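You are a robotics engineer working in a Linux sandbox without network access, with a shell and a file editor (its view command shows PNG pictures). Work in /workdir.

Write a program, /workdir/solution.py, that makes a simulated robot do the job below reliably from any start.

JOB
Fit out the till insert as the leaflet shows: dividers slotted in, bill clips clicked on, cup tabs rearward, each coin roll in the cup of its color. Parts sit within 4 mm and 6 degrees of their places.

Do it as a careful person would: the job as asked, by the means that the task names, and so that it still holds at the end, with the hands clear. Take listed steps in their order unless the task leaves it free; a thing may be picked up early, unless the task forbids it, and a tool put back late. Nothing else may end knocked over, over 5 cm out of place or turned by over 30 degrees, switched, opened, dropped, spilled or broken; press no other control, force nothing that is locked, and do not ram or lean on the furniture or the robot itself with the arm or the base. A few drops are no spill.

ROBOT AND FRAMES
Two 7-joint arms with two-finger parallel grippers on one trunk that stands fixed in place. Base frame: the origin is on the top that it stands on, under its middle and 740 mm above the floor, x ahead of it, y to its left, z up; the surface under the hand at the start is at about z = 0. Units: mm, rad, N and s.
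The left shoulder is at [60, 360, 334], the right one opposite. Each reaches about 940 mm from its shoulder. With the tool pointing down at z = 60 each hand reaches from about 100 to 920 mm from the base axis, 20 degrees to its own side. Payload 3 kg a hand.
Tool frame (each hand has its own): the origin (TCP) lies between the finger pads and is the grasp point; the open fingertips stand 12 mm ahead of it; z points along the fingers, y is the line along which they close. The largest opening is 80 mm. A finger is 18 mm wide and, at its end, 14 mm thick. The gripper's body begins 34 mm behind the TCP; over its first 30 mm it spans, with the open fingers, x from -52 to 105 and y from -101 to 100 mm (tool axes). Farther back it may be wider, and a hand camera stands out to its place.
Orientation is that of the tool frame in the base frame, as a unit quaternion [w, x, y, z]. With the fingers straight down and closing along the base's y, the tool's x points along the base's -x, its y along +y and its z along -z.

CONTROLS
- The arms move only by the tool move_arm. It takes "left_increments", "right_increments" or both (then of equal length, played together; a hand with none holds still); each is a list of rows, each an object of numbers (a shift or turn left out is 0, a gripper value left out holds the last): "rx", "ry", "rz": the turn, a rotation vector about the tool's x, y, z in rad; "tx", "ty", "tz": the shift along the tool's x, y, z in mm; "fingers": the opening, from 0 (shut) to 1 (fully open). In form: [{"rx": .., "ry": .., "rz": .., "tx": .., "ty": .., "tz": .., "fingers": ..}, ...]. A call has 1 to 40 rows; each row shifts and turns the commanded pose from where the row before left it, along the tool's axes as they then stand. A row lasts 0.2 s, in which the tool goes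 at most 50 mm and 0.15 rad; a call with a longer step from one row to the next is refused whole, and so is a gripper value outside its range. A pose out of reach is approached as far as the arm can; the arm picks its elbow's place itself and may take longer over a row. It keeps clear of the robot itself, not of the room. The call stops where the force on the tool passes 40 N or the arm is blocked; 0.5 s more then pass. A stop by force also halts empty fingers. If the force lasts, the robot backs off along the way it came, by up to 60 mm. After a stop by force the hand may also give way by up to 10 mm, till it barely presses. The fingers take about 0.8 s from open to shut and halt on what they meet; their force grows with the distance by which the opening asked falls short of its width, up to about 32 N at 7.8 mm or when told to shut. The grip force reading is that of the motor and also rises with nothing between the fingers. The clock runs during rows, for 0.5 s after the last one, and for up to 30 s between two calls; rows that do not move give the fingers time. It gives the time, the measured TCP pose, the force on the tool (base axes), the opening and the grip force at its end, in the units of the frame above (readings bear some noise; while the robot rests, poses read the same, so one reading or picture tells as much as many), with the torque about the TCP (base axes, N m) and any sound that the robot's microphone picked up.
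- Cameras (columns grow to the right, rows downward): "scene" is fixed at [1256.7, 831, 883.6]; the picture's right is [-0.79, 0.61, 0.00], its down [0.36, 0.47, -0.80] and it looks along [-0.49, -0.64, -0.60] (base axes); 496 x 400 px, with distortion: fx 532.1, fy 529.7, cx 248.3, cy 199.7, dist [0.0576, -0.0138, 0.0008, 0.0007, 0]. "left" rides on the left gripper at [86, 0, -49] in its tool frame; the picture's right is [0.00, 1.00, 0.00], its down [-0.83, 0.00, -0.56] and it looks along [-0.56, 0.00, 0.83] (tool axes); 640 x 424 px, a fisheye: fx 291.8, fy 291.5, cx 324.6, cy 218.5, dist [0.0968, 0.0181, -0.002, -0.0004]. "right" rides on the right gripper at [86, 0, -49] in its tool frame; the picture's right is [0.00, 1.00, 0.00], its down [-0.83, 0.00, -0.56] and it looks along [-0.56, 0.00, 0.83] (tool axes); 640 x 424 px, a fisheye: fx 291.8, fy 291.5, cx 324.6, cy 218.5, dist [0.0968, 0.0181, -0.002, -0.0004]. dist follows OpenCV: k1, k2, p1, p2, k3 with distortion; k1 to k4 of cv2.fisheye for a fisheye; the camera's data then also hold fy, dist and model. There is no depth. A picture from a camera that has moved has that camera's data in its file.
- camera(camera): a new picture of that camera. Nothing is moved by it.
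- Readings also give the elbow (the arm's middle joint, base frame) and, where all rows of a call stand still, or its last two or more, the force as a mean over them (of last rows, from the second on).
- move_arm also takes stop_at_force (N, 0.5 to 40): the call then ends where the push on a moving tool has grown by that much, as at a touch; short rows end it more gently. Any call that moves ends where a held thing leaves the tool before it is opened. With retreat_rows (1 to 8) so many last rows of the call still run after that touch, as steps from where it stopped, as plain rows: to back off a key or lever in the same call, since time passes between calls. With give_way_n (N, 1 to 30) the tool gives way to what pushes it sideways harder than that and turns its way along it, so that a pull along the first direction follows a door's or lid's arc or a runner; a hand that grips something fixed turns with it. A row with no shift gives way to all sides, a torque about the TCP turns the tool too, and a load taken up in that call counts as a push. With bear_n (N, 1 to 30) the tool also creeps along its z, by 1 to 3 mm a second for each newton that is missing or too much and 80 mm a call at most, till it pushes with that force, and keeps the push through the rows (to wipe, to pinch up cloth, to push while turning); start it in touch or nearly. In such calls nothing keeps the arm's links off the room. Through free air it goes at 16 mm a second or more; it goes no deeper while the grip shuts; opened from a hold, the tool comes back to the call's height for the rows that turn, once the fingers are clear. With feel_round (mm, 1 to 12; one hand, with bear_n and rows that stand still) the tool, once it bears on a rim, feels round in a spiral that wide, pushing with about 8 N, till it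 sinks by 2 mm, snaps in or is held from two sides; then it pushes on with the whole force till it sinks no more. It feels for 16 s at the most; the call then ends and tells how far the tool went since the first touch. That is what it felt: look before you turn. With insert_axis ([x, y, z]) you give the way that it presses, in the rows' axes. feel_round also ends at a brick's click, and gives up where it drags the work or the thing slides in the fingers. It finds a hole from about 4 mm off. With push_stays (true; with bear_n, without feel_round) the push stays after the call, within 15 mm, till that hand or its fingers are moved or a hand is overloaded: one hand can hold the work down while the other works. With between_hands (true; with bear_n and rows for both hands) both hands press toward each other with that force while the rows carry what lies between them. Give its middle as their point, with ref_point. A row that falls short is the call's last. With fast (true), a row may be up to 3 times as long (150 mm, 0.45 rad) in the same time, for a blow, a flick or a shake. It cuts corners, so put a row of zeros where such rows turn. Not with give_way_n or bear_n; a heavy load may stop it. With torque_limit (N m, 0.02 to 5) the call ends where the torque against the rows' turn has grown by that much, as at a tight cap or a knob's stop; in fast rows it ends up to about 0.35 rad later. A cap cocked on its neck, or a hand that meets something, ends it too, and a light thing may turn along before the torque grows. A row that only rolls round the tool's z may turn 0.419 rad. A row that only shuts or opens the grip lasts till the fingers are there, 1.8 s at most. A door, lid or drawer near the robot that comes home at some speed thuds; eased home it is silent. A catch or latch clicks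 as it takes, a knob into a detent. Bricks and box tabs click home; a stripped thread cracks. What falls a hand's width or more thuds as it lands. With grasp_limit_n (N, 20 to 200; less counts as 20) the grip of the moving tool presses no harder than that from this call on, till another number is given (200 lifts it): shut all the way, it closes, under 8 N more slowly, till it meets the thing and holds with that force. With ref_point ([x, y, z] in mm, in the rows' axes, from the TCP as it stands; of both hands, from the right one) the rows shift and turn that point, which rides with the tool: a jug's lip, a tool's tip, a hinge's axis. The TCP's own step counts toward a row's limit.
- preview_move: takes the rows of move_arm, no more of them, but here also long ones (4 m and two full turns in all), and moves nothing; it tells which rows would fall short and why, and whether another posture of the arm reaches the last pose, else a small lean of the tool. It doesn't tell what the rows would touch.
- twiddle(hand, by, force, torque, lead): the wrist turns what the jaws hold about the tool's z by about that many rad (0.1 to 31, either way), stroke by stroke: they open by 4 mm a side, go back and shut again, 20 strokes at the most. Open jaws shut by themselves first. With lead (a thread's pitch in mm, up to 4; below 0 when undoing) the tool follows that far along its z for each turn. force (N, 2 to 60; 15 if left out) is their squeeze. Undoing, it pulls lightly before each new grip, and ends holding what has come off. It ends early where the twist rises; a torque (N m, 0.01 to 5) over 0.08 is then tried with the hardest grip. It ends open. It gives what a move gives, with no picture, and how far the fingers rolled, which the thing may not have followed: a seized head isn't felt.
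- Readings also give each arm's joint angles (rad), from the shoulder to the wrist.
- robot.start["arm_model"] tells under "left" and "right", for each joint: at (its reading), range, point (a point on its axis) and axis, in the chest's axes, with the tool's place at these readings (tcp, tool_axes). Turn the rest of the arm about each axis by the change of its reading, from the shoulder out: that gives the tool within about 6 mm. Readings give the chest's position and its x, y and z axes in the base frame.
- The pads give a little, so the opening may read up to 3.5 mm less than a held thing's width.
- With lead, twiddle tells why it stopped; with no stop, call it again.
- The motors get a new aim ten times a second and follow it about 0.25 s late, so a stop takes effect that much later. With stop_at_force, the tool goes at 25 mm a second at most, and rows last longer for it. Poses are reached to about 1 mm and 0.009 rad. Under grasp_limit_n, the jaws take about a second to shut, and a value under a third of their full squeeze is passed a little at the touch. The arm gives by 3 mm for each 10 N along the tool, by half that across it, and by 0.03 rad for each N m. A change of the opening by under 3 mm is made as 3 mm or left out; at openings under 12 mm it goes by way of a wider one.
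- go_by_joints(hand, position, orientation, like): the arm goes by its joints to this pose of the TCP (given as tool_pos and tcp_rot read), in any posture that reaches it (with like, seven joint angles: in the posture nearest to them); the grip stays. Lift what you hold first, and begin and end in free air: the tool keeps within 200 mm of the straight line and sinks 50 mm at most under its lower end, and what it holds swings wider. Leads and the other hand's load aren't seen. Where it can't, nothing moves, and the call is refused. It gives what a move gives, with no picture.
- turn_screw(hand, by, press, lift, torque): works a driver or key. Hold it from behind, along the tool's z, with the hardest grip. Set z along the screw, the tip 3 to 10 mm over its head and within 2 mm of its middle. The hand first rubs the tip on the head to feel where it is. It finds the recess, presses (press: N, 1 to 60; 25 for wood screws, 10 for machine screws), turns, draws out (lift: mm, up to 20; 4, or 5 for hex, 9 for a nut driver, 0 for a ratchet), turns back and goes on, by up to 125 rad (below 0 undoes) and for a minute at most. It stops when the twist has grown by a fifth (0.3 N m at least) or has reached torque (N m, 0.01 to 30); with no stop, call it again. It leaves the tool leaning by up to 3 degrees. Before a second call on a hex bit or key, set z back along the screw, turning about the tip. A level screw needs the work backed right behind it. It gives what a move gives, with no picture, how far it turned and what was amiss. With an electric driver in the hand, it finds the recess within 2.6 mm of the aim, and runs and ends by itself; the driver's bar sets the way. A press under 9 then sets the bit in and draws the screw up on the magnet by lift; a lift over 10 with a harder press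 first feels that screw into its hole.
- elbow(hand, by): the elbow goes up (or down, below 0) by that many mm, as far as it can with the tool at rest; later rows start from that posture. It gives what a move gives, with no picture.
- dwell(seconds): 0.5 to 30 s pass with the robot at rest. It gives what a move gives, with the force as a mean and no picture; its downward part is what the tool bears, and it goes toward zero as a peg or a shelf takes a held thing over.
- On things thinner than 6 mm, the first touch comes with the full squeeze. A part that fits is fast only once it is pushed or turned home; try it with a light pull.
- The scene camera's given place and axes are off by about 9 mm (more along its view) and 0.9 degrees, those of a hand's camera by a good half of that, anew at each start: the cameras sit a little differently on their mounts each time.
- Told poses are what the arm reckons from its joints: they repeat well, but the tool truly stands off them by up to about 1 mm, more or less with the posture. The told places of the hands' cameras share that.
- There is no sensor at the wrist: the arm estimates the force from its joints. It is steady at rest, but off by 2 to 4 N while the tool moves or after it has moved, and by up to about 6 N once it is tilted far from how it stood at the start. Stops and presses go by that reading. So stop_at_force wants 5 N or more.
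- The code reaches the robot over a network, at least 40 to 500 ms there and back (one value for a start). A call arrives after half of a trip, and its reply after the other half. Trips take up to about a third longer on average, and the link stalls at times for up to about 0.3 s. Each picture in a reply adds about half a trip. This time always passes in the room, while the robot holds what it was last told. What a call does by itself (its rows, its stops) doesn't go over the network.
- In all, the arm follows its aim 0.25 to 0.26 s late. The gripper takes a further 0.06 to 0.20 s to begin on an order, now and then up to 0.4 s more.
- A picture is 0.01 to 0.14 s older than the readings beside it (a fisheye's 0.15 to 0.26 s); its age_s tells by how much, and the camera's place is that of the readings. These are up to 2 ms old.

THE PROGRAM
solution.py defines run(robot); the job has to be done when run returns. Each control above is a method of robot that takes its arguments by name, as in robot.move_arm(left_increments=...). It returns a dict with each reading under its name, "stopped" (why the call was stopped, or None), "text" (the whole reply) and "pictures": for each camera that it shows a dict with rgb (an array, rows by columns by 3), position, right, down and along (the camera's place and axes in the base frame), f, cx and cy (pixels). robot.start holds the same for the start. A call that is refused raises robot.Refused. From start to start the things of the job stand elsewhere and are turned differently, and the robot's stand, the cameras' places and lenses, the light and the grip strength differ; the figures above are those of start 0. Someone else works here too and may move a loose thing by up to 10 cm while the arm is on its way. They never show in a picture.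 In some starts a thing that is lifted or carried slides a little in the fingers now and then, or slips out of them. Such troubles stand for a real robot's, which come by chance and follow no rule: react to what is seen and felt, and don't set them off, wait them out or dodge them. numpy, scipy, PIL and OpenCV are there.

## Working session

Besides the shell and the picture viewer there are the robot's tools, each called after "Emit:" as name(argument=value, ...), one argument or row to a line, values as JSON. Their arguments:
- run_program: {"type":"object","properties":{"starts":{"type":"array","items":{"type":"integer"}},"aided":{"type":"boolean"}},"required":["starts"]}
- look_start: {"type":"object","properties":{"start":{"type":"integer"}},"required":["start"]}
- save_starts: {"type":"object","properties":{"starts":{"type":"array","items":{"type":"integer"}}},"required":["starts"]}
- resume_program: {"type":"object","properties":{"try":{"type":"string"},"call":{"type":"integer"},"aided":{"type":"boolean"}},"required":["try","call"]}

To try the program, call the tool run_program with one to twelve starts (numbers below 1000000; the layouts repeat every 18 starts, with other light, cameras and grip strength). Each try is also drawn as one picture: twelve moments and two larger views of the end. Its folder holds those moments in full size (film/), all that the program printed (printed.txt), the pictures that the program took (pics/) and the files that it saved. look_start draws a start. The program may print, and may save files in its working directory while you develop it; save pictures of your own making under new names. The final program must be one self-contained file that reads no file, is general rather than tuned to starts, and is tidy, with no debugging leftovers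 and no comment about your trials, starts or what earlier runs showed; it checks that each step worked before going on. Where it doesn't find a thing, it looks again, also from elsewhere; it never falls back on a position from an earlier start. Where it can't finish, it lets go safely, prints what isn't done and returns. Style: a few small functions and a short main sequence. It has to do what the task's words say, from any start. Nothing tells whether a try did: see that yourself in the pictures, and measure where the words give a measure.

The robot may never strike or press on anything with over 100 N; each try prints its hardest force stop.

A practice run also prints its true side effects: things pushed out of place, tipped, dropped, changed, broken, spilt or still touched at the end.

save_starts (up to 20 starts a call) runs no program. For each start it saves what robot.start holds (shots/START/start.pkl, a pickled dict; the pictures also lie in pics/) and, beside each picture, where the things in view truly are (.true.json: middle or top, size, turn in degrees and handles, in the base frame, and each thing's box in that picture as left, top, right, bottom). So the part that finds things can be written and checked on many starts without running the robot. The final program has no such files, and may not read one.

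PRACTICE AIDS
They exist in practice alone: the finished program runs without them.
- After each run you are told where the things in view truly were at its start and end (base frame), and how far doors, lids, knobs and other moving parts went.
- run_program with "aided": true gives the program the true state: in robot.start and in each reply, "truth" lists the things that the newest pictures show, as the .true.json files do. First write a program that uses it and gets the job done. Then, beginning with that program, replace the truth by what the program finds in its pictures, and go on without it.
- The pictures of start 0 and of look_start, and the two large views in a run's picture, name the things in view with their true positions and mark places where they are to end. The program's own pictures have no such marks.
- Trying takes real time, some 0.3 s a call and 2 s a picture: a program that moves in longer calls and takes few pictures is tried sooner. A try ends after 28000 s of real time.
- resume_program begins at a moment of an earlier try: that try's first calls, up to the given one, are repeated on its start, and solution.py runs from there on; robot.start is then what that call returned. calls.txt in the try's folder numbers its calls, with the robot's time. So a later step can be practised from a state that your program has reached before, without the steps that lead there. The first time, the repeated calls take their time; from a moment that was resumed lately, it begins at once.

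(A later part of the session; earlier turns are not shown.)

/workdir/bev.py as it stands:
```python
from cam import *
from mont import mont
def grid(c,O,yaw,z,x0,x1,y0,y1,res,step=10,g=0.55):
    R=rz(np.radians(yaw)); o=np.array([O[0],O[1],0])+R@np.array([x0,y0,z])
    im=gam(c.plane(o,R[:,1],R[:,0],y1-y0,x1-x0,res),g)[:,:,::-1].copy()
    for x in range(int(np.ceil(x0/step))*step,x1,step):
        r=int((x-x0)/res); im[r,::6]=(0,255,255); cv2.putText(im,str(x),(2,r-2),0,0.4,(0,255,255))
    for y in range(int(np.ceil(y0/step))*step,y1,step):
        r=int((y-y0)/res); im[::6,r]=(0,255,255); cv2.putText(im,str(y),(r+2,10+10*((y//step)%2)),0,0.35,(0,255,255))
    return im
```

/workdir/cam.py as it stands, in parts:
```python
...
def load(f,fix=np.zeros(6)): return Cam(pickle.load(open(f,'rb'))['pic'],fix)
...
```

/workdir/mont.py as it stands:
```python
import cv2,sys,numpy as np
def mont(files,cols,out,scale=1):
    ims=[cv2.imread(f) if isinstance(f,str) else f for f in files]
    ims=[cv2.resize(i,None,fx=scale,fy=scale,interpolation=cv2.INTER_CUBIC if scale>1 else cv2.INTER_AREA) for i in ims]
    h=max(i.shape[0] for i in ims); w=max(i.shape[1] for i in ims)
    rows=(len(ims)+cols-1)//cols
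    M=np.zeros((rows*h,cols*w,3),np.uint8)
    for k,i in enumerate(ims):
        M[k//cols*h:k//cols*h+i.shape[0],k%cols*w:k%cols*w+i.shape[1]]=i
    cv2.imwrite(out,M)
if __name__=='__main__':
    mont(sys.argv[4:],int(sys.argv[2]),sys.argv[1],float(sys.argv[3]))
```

Emit:
run_program(
  starts=[27,28,29,30,31,32,33,34,35],
  aided=true,
)

```text
start 27: the program ran to its end; ended at 80 s after 52 calls; force stops 0; side effects: none; picture: runs/006_start27/film.png
truly, at the start (base frame, mm): till insert middle [512.0, 54.0, 22.0], turned 89.0 degrees; long divider middle [412.0, 377.0, 22.0], turned 81.0 degrees; short divider middle [551.0, 242.0, 22.0], turned 171.0 degrees; short divider middle [557.0, 282.0, 22.0], turned 171.0 degrees; nickel cup middle [599.0, -235.0, 31.0], turned 86.0 degrees; nickel roll middle [474.0, -146.0, 15.0], turned 90.0 degrees; dime cup middle [598.0, -323.0, 31.0], turned 89.0 degrees; dime roll middle [504.0, 464.0, 13.0], turned 81.0 degrees; quarter cup middle [468.0, -323.0, 31.0], turned 92.0 degrees; quarter roll middle [495.0, 405.0, 16.0], turned 81.0 degrees; dollar cup middle [471.0, -247.0, 31.0], turned 93.0 degrees; dollar roll middle [604.0, -146.0, 18.0], turned 90.0 degrees; bill clip middle [509.0, 324.0, 14.0], turned 138.0 degrees; bill clip middle [609.0, 390.0, 27.0], turned 81.0 degrees; bill clip middle [679.0, 487.0, 17.0], turned -112.0 degrees; divider tray middle [528.0, 359.0, 17.0], turned 81.0 degrees
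truly, at the end (base frame, mm): till insert middle [512.0, 54.0, 22.0], turned 89.0 degrees; long divider middle [412.0, 377.0, 22.0], turned 81.0 degrees; short divider middle [551.0, 242.0, 22.0], turned 171.0 degrees; short divider middle [557.0, 282.0, 22.0], turned 171.0 degrees; nickel cup middle [599.0, -235.0, 31.0], turned 86.0 degrees; nickel roll middle [474.0, -146.0, 15.0], turned 90.0 degrees; dime cup middle [598.0, -323.0, 31.0], turned 89.0 degrees; dime roll middle [504.0, 464.0, 13.0], turned 81.0 degrees; quarter cup middle [468.0, -323.0, 31.0], turned 92.0 degrees; quarter roll middle [495.0, 405.0, 16.0], turned 81.0 degrees; dollar cup middle [471.0, -247.0, 31.0], turned 93.0 degrees; dollar roll middle [604.0, -146.0, 18.0], turned 90.0 degrees; bill clip middle [509.0, 324.0, 14.0], turned 138.0 degrees; bill clip middle [609.0, 390.0, 27.0], turned 81.0 degrees; bill clip middle [679.0, 487.0, 17.0], turned -112.0 degrees; coin cup tray middle [534.0, -238.0, 6.0], turned 90.0 degrees

start 28: the program ran to its end; ended at 76 s after 52 calls; force stops 0; side effects: none; picture: runs/006_start28/film.png
truly, at the start (base frame, mm): till insert middle [526.0, -28.0, 22.0], turned 91.0 degrees; long divider middle [436.0, 252.0, 22.0], turned 91.0 degrees; short divider middle [595.0, 142.0, 22.0], turned -179.0 degrees; short divider middle [595.0, 182.0, 22.0], turned -179.0 degrees; nickel cup middle [595.0, -337.0, 31.0], turned 86.0 degrees; nickel roll middle [512.0, -425.0, 15.0], turned 154.0 degrees; dime cup middle [595.0, -425.0, 31.0], turned 89.0 degrees; dime roll middle [512.0, 353.0, 13.0], turned 91.0 degrees; quarter cup middle [441.0, -427.0, 31.0], turned -1.0 degrees; quarter roll middle [509.0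, 250.0, 16.0], turned 99.0 degrees; dollar cup middle [465.0, -337.0, 31.0], turned 95.0 degrees; dollar roll middle [600.0, -248.0, 18.0], turned 90.0 degrees; bill clip middle [630.0, 240.0, 27.0], turned 91.0 degrees; bill clip middle [629.0, 298.0, 27.0], turned 91.0 degrees; bill clip middle [644.0, 339.0, 14.0], turned -107.0 degrees; divider tray middle [554.0, 254.0, 17.0], turned 91.0 degrees
truly, at the end (base frame, mm): till insert middle [526.0, -28.0, 22.0], turned 91.0 degrees; long divider middle [436.0, 252.0, 22.0], turned 91.0 degrees; short divider middle [595.0, 142.0, 22.0], turned -179.0 degrees; short divider middle [595.0, 182.0, 22.0], turned -179.0 degrees; nickel cup middle [595.0, -337.0, 31.0], turned 86.0 degrees; nickel roll middle [512.0, -425.0, 15.0], turned 154.0 degrees; dime cup middle [595.0, -425.0, 31.0], turned 89.0 degrees; dime roll middle [512.0, 353.0, 13.0], turned 91.0 degrees; quarter cup middle [441.0, -427.0, 31.0], turned -1.0 degrees; quarter roll middle [509.0, 250.0, 16.0], turned 99.0 degrees; dollar cup middle [465.0, -337.0, 31.0], turned 95.0 degrees; dollar roll middle [600.0, -248.0, 18.0], turned 90.0 degrees; bill clip middle [630.0, 240.0, 27.0], turned 91.0 degrees; bill clip middle [629.0, 298.0, 27.0], turned 91.0 degrees; bill clip middle [644.0, 339.0, 14.0], turned -107.0 degrees; coin cup tray middle [530.0, -340.0, 6.0], turned 90.0 degrees

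start 29: the program ran to its end; ended at 88 s after 52 calls; force stops 0; side effects: none; picture: runs/006_start29/film.png
truly, at the start (base frame, mm): till insert middle [509.0, 51.0, 22.0], turned 91.0 degrees; long divider middle [428.0, 363.0, 22.0], turned 87.0 degrees; short divider middle [581.0, 245.0, 22.0], turned 177.0 degrees; short divider middle [583.0, 284.0, 22.0], turned 177.0 degrees; nickel cup middle [603.0, -239.0, 31.0], turned 84.0 degrees; nickel roll middle [482.0, -145.0, 15.0], turned 88.0 degrees; dime cup middle [600.0, -327.0, 31.0], turned 87.0 degrees; dime roll middle [510.0, 460.0, 13.0], turned 87.0 degrees; quarter cup middle [438.0, -324.0, 31.0], turned -11.0 degrees; quarter roll middle [508.0, 400.0, 16.0], turned 87.0 degrees; dollar cup middle [473.0, -234.0, 31.0], turned 93.0 degrees; dollar roll middle [612.0, -151.0, 18.0], turned 88.0 degrees; bill clip middle [621.0, 340.0, 27.0], turned 87.0 degrees; bill clip middle [623.0, 398.0, 27.0], turned 87.0 degrees; bill clip middle [631.0, 459.0, 16.0], turned 71.0 degrees; divider tray middle [546.0, 358.0, 17.0], turned 87.0 degrees
truly, at the end (base frame, mm): till insert middle [509.0, 51.0, 22.0], turned 91.0 degrees; long divider middle [428.0, 363.0, 22.0], turned 87.0 degrees; short divider middle [581.0, 245.0, 22.0], turned 177.0 degrees; short divider middle [583.0, 284.0, 22.0], turned 177.0 degrees; nickel cup middle [603.0, -239.0, 31.0], turned 84.0 degrees; nickel roll middle [482.0, -145.0, 15.0], turned 88.0 degrees; dime cup middle [600.0, -327.0, 31.0], turned 87.0 degrees; dime roll middle [510.0, 460.0, 13.0], turned 87.0 degrees; quarter cup middle [438.0, -324.0, 31.0], turned -11.0 degrees; quarter roll middle [508.0, 400.0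, 16.0], turned 87.0 degrees; dollar cup middle [473.0, -234.0, 31.0], turned 93.0 degrees; dollar roll middle [612.0, -151.0, 18.0], turned 88.0 degrees; bill clip middle [621.0, 340.0, 27.0], turned 87.0 degrees; bill clip middle [623.0, 398.0, 27.0], turned 87.0 degrees; bill clip middle [631.0, 459.0, 16.0], turned 71.0 degrees; coin cup tray middle [538.0, -240.0, 6.0], turned 88.0 degrees

start 30: the program ran to its end; ended at 82 s after 52 calls; force stops 0; side effects: none; picture: runs/006_start30/film.png
truly, at the start (base frame, mm): till insert middle [524.0, -50.0, 22.0], turned 90.0 degrees; long divider middle [434.0, 230.0, 22.0], turned 90.0 degrees; short divider middle [592.0, 118.0, 22.0], turned 180.0 degrees; short divider middle [592.0, 158.0, 22.0], turned 180.0 degrees; nickel cup middle [595.0, -337.0, 31.0], turned 86.0 degrees; nickel roll middle [496.0, -276.0, 15.0], turned 83.0 degrees; dime cup middle [595.0, -425.0, 31.0], turned 89.0 degrees; dime roll middle [512.0, 330.0, 13.0], turned 90.0 degrees; quarter cup middle [465.0, -425.0, 31.0], turned 92.0 degrees; quarter roll middle [512.0, 270.0, 16.0], turned 90.0 degrees; dollar cup middle [465.0, -337.0, 31.0], turned 95.0 degrees; dollar roll middle [600.0, -248.0, 18.0], turned 90.0 degrees; bill clip middle [627.0, 215.0, 27.0], turned 90.0 degrees; bill clip middle [627.0, 273.0, 27.0], turned 90.0 degrees; bill clip middle [559.0, 366.0, 12.0], turned -4.0 degrees; divider tray middle [552.0, 230.0, 17.0], turned 90.0 degrees
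truly, at the end (base frame, mm): till insert middle [524.0, -50.0, 22.0], turned 90.0 degrees; long divider middle [434.0, 230.0, 22.0], turned 90.0 degrees; short divider middle [592.0, 118.0, 22.0], turned 180.0 degrees; short divider middle [592.0, 158.0, 22.0], turned 180.0 degrees; nickel cup middle [595.0, -337.0, 31.0], turned 86.0 degrees; nickel roll middle [496.0, -276.0, 15.0], turned 83.0 degrees; dime cup middle [595.0, -425.0, 31.0], turned 89.0 degrees; dime roll middle [512.0, 330.0, 13.0], turned 90.0 degrees; quarter cup middle [465.0, -425.0, 31.0], turned 92.0 degrees; quarter roll middle [512.0, 270.0, 16.0], turned 90.0 degrees; dollar cup middle [465.0, -337.0, 31.0], turned 95.0 degrees; dollar roll middle [600.0, -248.0, 18.0], turned 90.0 degrees; bill clip middle [627.0, 215.0, 27.0], turned 90.0 degrees; bill clip middle [627.0, 273.0, 27.0], turned 90.0 degrees; bill clip middle [559.0, 366.0, 12.0], turned -4.0 degrees; coin cup tray middle [530.0, -340.0, 6.0], turned 90.0 degrees

start 31: the program ran to its end; ended at 67 s after 52 calls; force stops 0; side effects: none; picture: runs/006_start31/film.png
truly, at the start (base frame, mm): till insert middle [524.0, -50.0, 22.0], turned 90.0 degrees; long divider middle [411.0, 228.0, 22.0], turned 91.0 degrees; short divider middle [571.0, 120.0, 22.0], turned -179.0 degrees; short divider middle [570.0, 160.0, 22.0], turned -179.0 degrees; nickel cup middle [610.0, -333.0, 31.0], turned -17.0 degrees; nickel roll middle [521.0, -216.0, 15.0], turned -88.0 degrees; dime cup middle [595.0, -425.0, 31.0], turned 89.0 degrees; dime roll middle [486.0, 330.0, 13.0], turned 91.0 degrees; quarter cup middle [465.0, -425.0, 31.0], turned 92.0 degrees; quarter roll middle [487.0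, 270.0, 16.0], turned 91.0 degrees; dollar cup middle [465.0, -337.0, 31.0], turned 95.0 degrees; dollar roll middle [699.0, -249.0, 14.0], turned 178.0 degrees; bill clip middle [649.0, 207.0, 14.0], turned -102.0 degrees; bill clip middle [603.0, 276.0, 27.0], turned 91.0 degrees; bill clip middle [601.0, 334.0, 27.0], turned 91.0 degrees; coin cup tray middle [530.0, -340.0, 6.0], turned 90.0 degrees
truly, at the end (base frame, mm): till insert middle [524.0, -50.0, 22.0], turned 90.0 degrees; long divider middle [411.0, 228.0, 22.0], turned 91.0 degrees; short divider middle [571.0, 120.0, 22.0], turned -179.0 degrees; short divider middle [570.0, 160.0, 22.0], turned -179.0 degrees; nickel cup middle [610.0, -333.0, 31.0], turned -17.0 degrees; nickel roll middle [521.0, -216.0, 15.0], turned -88.0 degrees; dime cup middle [595.0, -425.0, 31.0], turned 89.0 degrees; dime roll middle [486.0, 330.0, 13.0], turned 91.0 degrees; quarter cup middle [465.0, -425.0, 31.0], turned 92.0 degrees; quarter roll middle [487.0, 270.0, 16.0], turned 91.0 degrees; dollar cup middle [465.0, -337.0, 31.0], turned 95.0 degrees; dollar roll middle [699.0, -249.0, 14.0], turned 178.0 degrees; bill clip middle [649.0, 207.0, 14.0], turned -102.0 degrees; bill clip middle [603.0, 276.0, 27.0], turned 91.0 degrees; bill clip middle [601.0, 334.0, 27.0], turned 91.0 degrees; coin cup tray middle [530.0, -340.0, 6.0], turned 90.0 degrees

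start 32: the program ran to its end; ended at 87 s after 52 calls; force stops 0; side effects: none; picture: runs/006_start32/film.png
truly, at the start (base frame, mm): till insert middle [516.0, 65.0, 22.0], turned 89.0 degrees; long divider middle [443.0, 366.0, 22.0], turned 86.0 degrees; short divider middle [593.0, 243.0, 22.0], turned 176.0 degrees; short divider middle [595.0, 283.0, 22.0], turned 176.0 degrees; nickel cup middle [593.0, -232.0, 31.0], turned 84.0 degrees; nickel roll middle [472.0, -138.0, 15.0], turned 88.0 degrees; dime cup middle [563.0, -321.0, 31.0], turned 0.0 degrees; dime roll middle [527.0, 460.0, 13.0], turned 86.0 degrees; quarter cup middle [459.0, -314.0, 31.0], turned 90.0 degrees; quarter roll middle [512.0, 365.0, 16.0], turned -65.0 degrees; dollar cup middle [463.0, -226.0, 31.0], turned 93.0 degrees; dollar roll middle [602.0, -143.0, 18.0], turned 88.0 degrees; bill clip middle [634.0, 338.0, 27.0], turned 87.0 degrees; bill clip middle [642.0, 386.0, 14.0], turned -88.0 degrees; bill clip middle [643.0, 454.0, 27.0], turned 86.0 degrees; coin cup tray middle [528.0, -232.0, 6.0], turned 88.0 degrees
truly, at the end (base frame, mm): till insert middle [516.0, 65.0, 22.0], turned 89.0 degrees; long divider middle [443.0, 366.0, 22.0], turned 86.0 degrees; short divider middle [593.0, 243.0, 22.0], turned 176.0 degrees; short divider middle [595.0, 283.0, 22.0], turned 176.0 degrees; nickel cup middle [593.0, -232.0, 31.0], turned 84.0 degrees; nickel roll middle [472.0, -138.0, 15.0], turned 88.0 degrees; dime cup middle [563.0, -321.0, 31.0], turned 0.0 degrees; dime roll middle [527.0, 460.0, 13.0], turned 86.0 degrees; quarter cup middle [459.0, -314.0, 31.0], turned 90.0 degrees; quarter roll middle [512.0, 365.0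, 16.0], turned -65.0 degrees; dollar cup middle [463.0, -226.0, 31.0], turned 93.0 degrees; dollar roll middle [602.0, -143.0, 18.0], turned 88.0 degrees; bill clip middle [634.0, 338.0, 27.0], turned 87.0 degrees; bill clip middle [642.0, 386.0, 14.0], turned -88.0 degrees; bill clip middle [643.0, 454.0, 27.0], turned 86.0 degrees; coin cup tray middle [528.0, -232.0, 6.0], turned 88.0 degrees

start 33: the program ran to its end; ended at 78 s after 52 calls; force stops 0; side effects: none; picture: runs/006_start33/film.png
truly, at the start (base frame, mm): till insert middle [512.0, 48.0, 22.0], turned 90.0 degrees; long divider middle [440.0, 359.0, 22.0], turned 83.0 degrees; short divider middle [583.0, 229.0, 22.0], turned 173.0 degrees; short divider middle [588.0, 269.0, 22.0], turned 173.0 degrees; nickel cup middle [615.0, -220.0, 31.0], turned 44.0 degrees; nickel roll middle [469.0, -142.0, 15.0], turned 90.0 degrees; dime cup middle [594.0, -319.0, 31.0], turned 89.0 degrees; dime roll middle [544.0, 471.0, 13.0], turned -90.0 degrees; quarter cup middle [464.0, -319.0, 31.0], turned 92.0 degrees; quarter roll middle [523.0, 332.0, 16.0], turned 58.0 degrees; dollar cup middle [464.0, -231.0, 31.0], turned 95.0 degrees; dollar roll middle [599.0, -142.0, 18.0], turned 90.0 degrees; bill clip middle [630.0, 321.0, 27.0], turned 83.0 degrees; bill clip middle [637.0, 379.0, 27.0], turned 83.0 degrees; bill clip middle [644.0, 437.0, 27.0], turned 83.0 degrees; coin cup tray middle [529.0, -234.0, 6.0], turned 90.0 degrees
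truly, at the end (base frame, mm): till insert middle [512.0, 48.0, 22.0], turned 90.0 degrees; long divider middle [440.0, 359.0, 22.0], turned 83.0 degrees; short divider middle [583.0, 229.0, 22.0], turned 173.0 degrees; short divider middle [588.0, 269.0, 22.0], turned 173.0 degrees; nickel cup middle [615.0, -220.0, 31.0], turned 44.0 degrees; nickel roll middle [469.0, -142.0, 15.0], turned 90.0 degrees; dime cup middle [594.0, -319.0, 31.0], turned 89.0 degrees; dime roll middle [544.0, 471.0, 13.0], turned -90.0 degrees; quarter cup middle [464.0, -319.0, 31.0], turned 92.0 degrees; quarter roll middle [523.0, 332.0, 16.0], turned 58.0 degrees; dollar cup middle [464.0, -231.0, 31.0], turned 95.0 degrees; dollar roll middle [599.0, -142.0, 18.0], turned 90.0 degrees; bill clip middle [630.0, 321.0, 27.0], turned 83.0 degrees; bill clip middle [637.0, 379.0, 27.0], turned 83.0 degrees; bill clip middle [644.0, 437.0, 27.0], turned 83.0 degrees; coin cup tray middle [529.0, -234.0, 6.0], turned 90.0 degrees

start 34: the program ran to its end; ended at 84 s after 52 calls; force stops 0; side effects: none; picture: runs/006_start34/film.png
truly, at the start (base frame, mm): till insert middle [507.0, 50.0, 22.0], turned 87.0 degrees; long divider middle [419.0, 340.0, 22.0], turned 89.0 degrees; short divider middle [575.0, 226.0, 22.0], turned 179.0 degrees; short divider middle [575.0, 266.0, 22.0], turned 179.0 degrees; nickel cup middle [647.0, -224.0, 31.0], turned 88.0 degrees; nickel roll middle [489.0, -149.0, 15.0], turned 88.0 degrees; dime cup middle [596.0, -317.0, 31.0], turned 31.0 degrees; dime roll middle [497.0, 439.0, 13.0], turned 89.0 degrees; quarter cup middle [478.0, -326.0, 31.0], turned 90.0 degrees; quarter roll middle [500.0, 354.0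, 16.0], turned 39.0 degrees; dollar cup middle [481.0, -238.0, 31.0], turned 93.0 degrees; dollar roll middle [619.0, -153.0, 18.0], turned 88.0 degrees; bill clip middle [611.0, 322.0, 27.0], turned 89.0 degrees; bill clip middle [612.0, 380.0, 27.0], turned 89.0 degrees; bill clip middle [647.0, 436.0, 16.0], turned 36.0 degrees; divider tray middle [536.0, 338.0, 17.0], turned 89.0 degrees
truly, at the end (base frame, mm): till insert middle [507.0, 50.0, 22.0], turned 87.0 degrees; long divider middle [419.0, 340.0, 22.0], turned 89.0 degrees; short divider middle [575.0, 226.0, 22.0], turned 179.0 degrees; short divider middle [575.0, 266.0, 22.0], turned 179.0 degrees; nickel cup middle [647.0, -224.0, 31.0], turned 88.0 degrees; nickel roll middle [489.0, -149.0, 15.0], turned 88.0 degrees; dime cup middle [596.0, -317.0, 31.0], turned 31.0 degrees; dime roll middle [497.0, 439.0, 13.0], turned 89.0 degrees; quarter cup middle [478.0, -326.0, 31.0], turned 90.0 degrees; quarter roll middle [500.0, 354.0, 16.0], turned 39.0 degrees; dollar cup middle [481.0, -238.0, 31.0], turned 93.0 degrees; dollar roll middle [619.0, -153.0, 18.0], turned 88.0 degrees; bill clip middle [611.0, 322.0, 27.0], turned 89.0 degrees; bill clip middle [612.0, 380.0, 27.0], turned 89.0 degrees; bill clip middle [647.0, 436.0, 16.0], turned 36.0 degrees; coin cup tray middle [546.0, -243.0, 6.0], turned 88.0 degrees

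start 35: the program ran to its end; ended at 80 s after 52 calls; force stops 0; side effects: none; picture: runs/006_start35/film.png
truly, at the start (base frame, mm): till insert middle [508.0, 43.0, 22.0], turned 90.0 degrees; long divider middle [443.0, 348.0, 22.0], turned 89.0 degrees; short divider middle [598.0, 232.0, 22.0], turned 179.0 degrees; short divider middle [598.0, 272.0, 22.0], turned 179.0 degrees; nickel cup middle [595.0, -237.0, 31.0], turned 86.0 degrees; nickel roll middle [470.0, -148.0, 15.0], turned 90.0 degrees; dime cup middle [595.0, -325.0, 31.0], turned 89.0 degrees; dime roll middle [522.0, 446.0, 13.0], turned 89.0 degrees; quarter cup middle [465.0, -325.0, 31.0], turned 92.0 degrees; quarter roll middle [521.0, 386.0, 16.0], turned 89.0 degrees; dollar cup middle [468.0, -223.0, 31.0], turned 14.0 degrees; dollar roll middle [600.0, -148.0, 18.0], turned 90.0 degrees; bill clip middle [573.0, 336.0, 14.0], turned -99.0 degrees; bill clip middle [636.0, 386.0, 27.0], turned 89.0 degrees; bill clip middle [658.0, 427.0, 14.0], turned 25.0 degrees; coin cup tray middle [530.0, -240.0, 6.0], turned 90.0 degrees
truly, at the end (base frame, mm): till insert middle [508.0, 43.0, 22.0], turned 90.0 degrees; long divider middle [443.0, 348.0, 22.0], turned 89.0 degrees; short divider middle [598.0, 232.0, 22.0], turned 179.0 degrees; short divider middle [598.0, 272.0, 22.0], turned 179.0 degrees; nickel cup middle [595.0, -237.0, 31.0], turned 86.0 degrees; nickel roll middle [470.0, -148.0, 15.0], turned 90.0 degrees; dime cup middle [595.0, -325.0, 31.0], turned 89.0 degrees; dime roll middle [522.0, 446.0, 13.0], turned 89.0 degrees; quarter cup middle [465.0, -325.0, 31.0], turned 92.0 degrees; quarter roll middle [521.0, 386.0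, 16.0], turned 89.0 degrees; dollar cup middle [468.0, -223.0, 31.0], turned 14.0 degrees; dollar roll middle [600.0, -148.0, 18.0], turned 90.0 degrees; bill clip middle [573.0, 336.0, 14.0], turned -99.0 degrees; bill clip middle [636.0, 386.0, 27.0], turned 89.0 degrees; bill clip middle [658.0, 427.0, 14.0], turned 25.0 degrees; coin cup tray middle [530.0, -240.0, 6.0], turned 90.0 degrees
```

```bash
cd /workdir; cat > data.py <<'E'
import glob,pickle,json
def rundir(s): return glob.glob(f'/workdir/runs/00[56]_start{s}')[0]+'/'
def rec(s,n): return pickle.load(open(rundir(s)+n+'.pkl','rb'))
E
python3 - <<'E'
from bev import *
from data import *
ims=[]
for s in range(18,36):
    a=load(rundir(s)+'L0.pkl'); 
    im=grid(a,(0,0),0,0,150,760,-420,520,2.0,100,g=0.8); cv2.putText(im,str(s),(400,290),0,.8,(0,0,255),2); ims.append(im)
mont(ims,4,'v/a.png')
E
```

```text
(no output)
```

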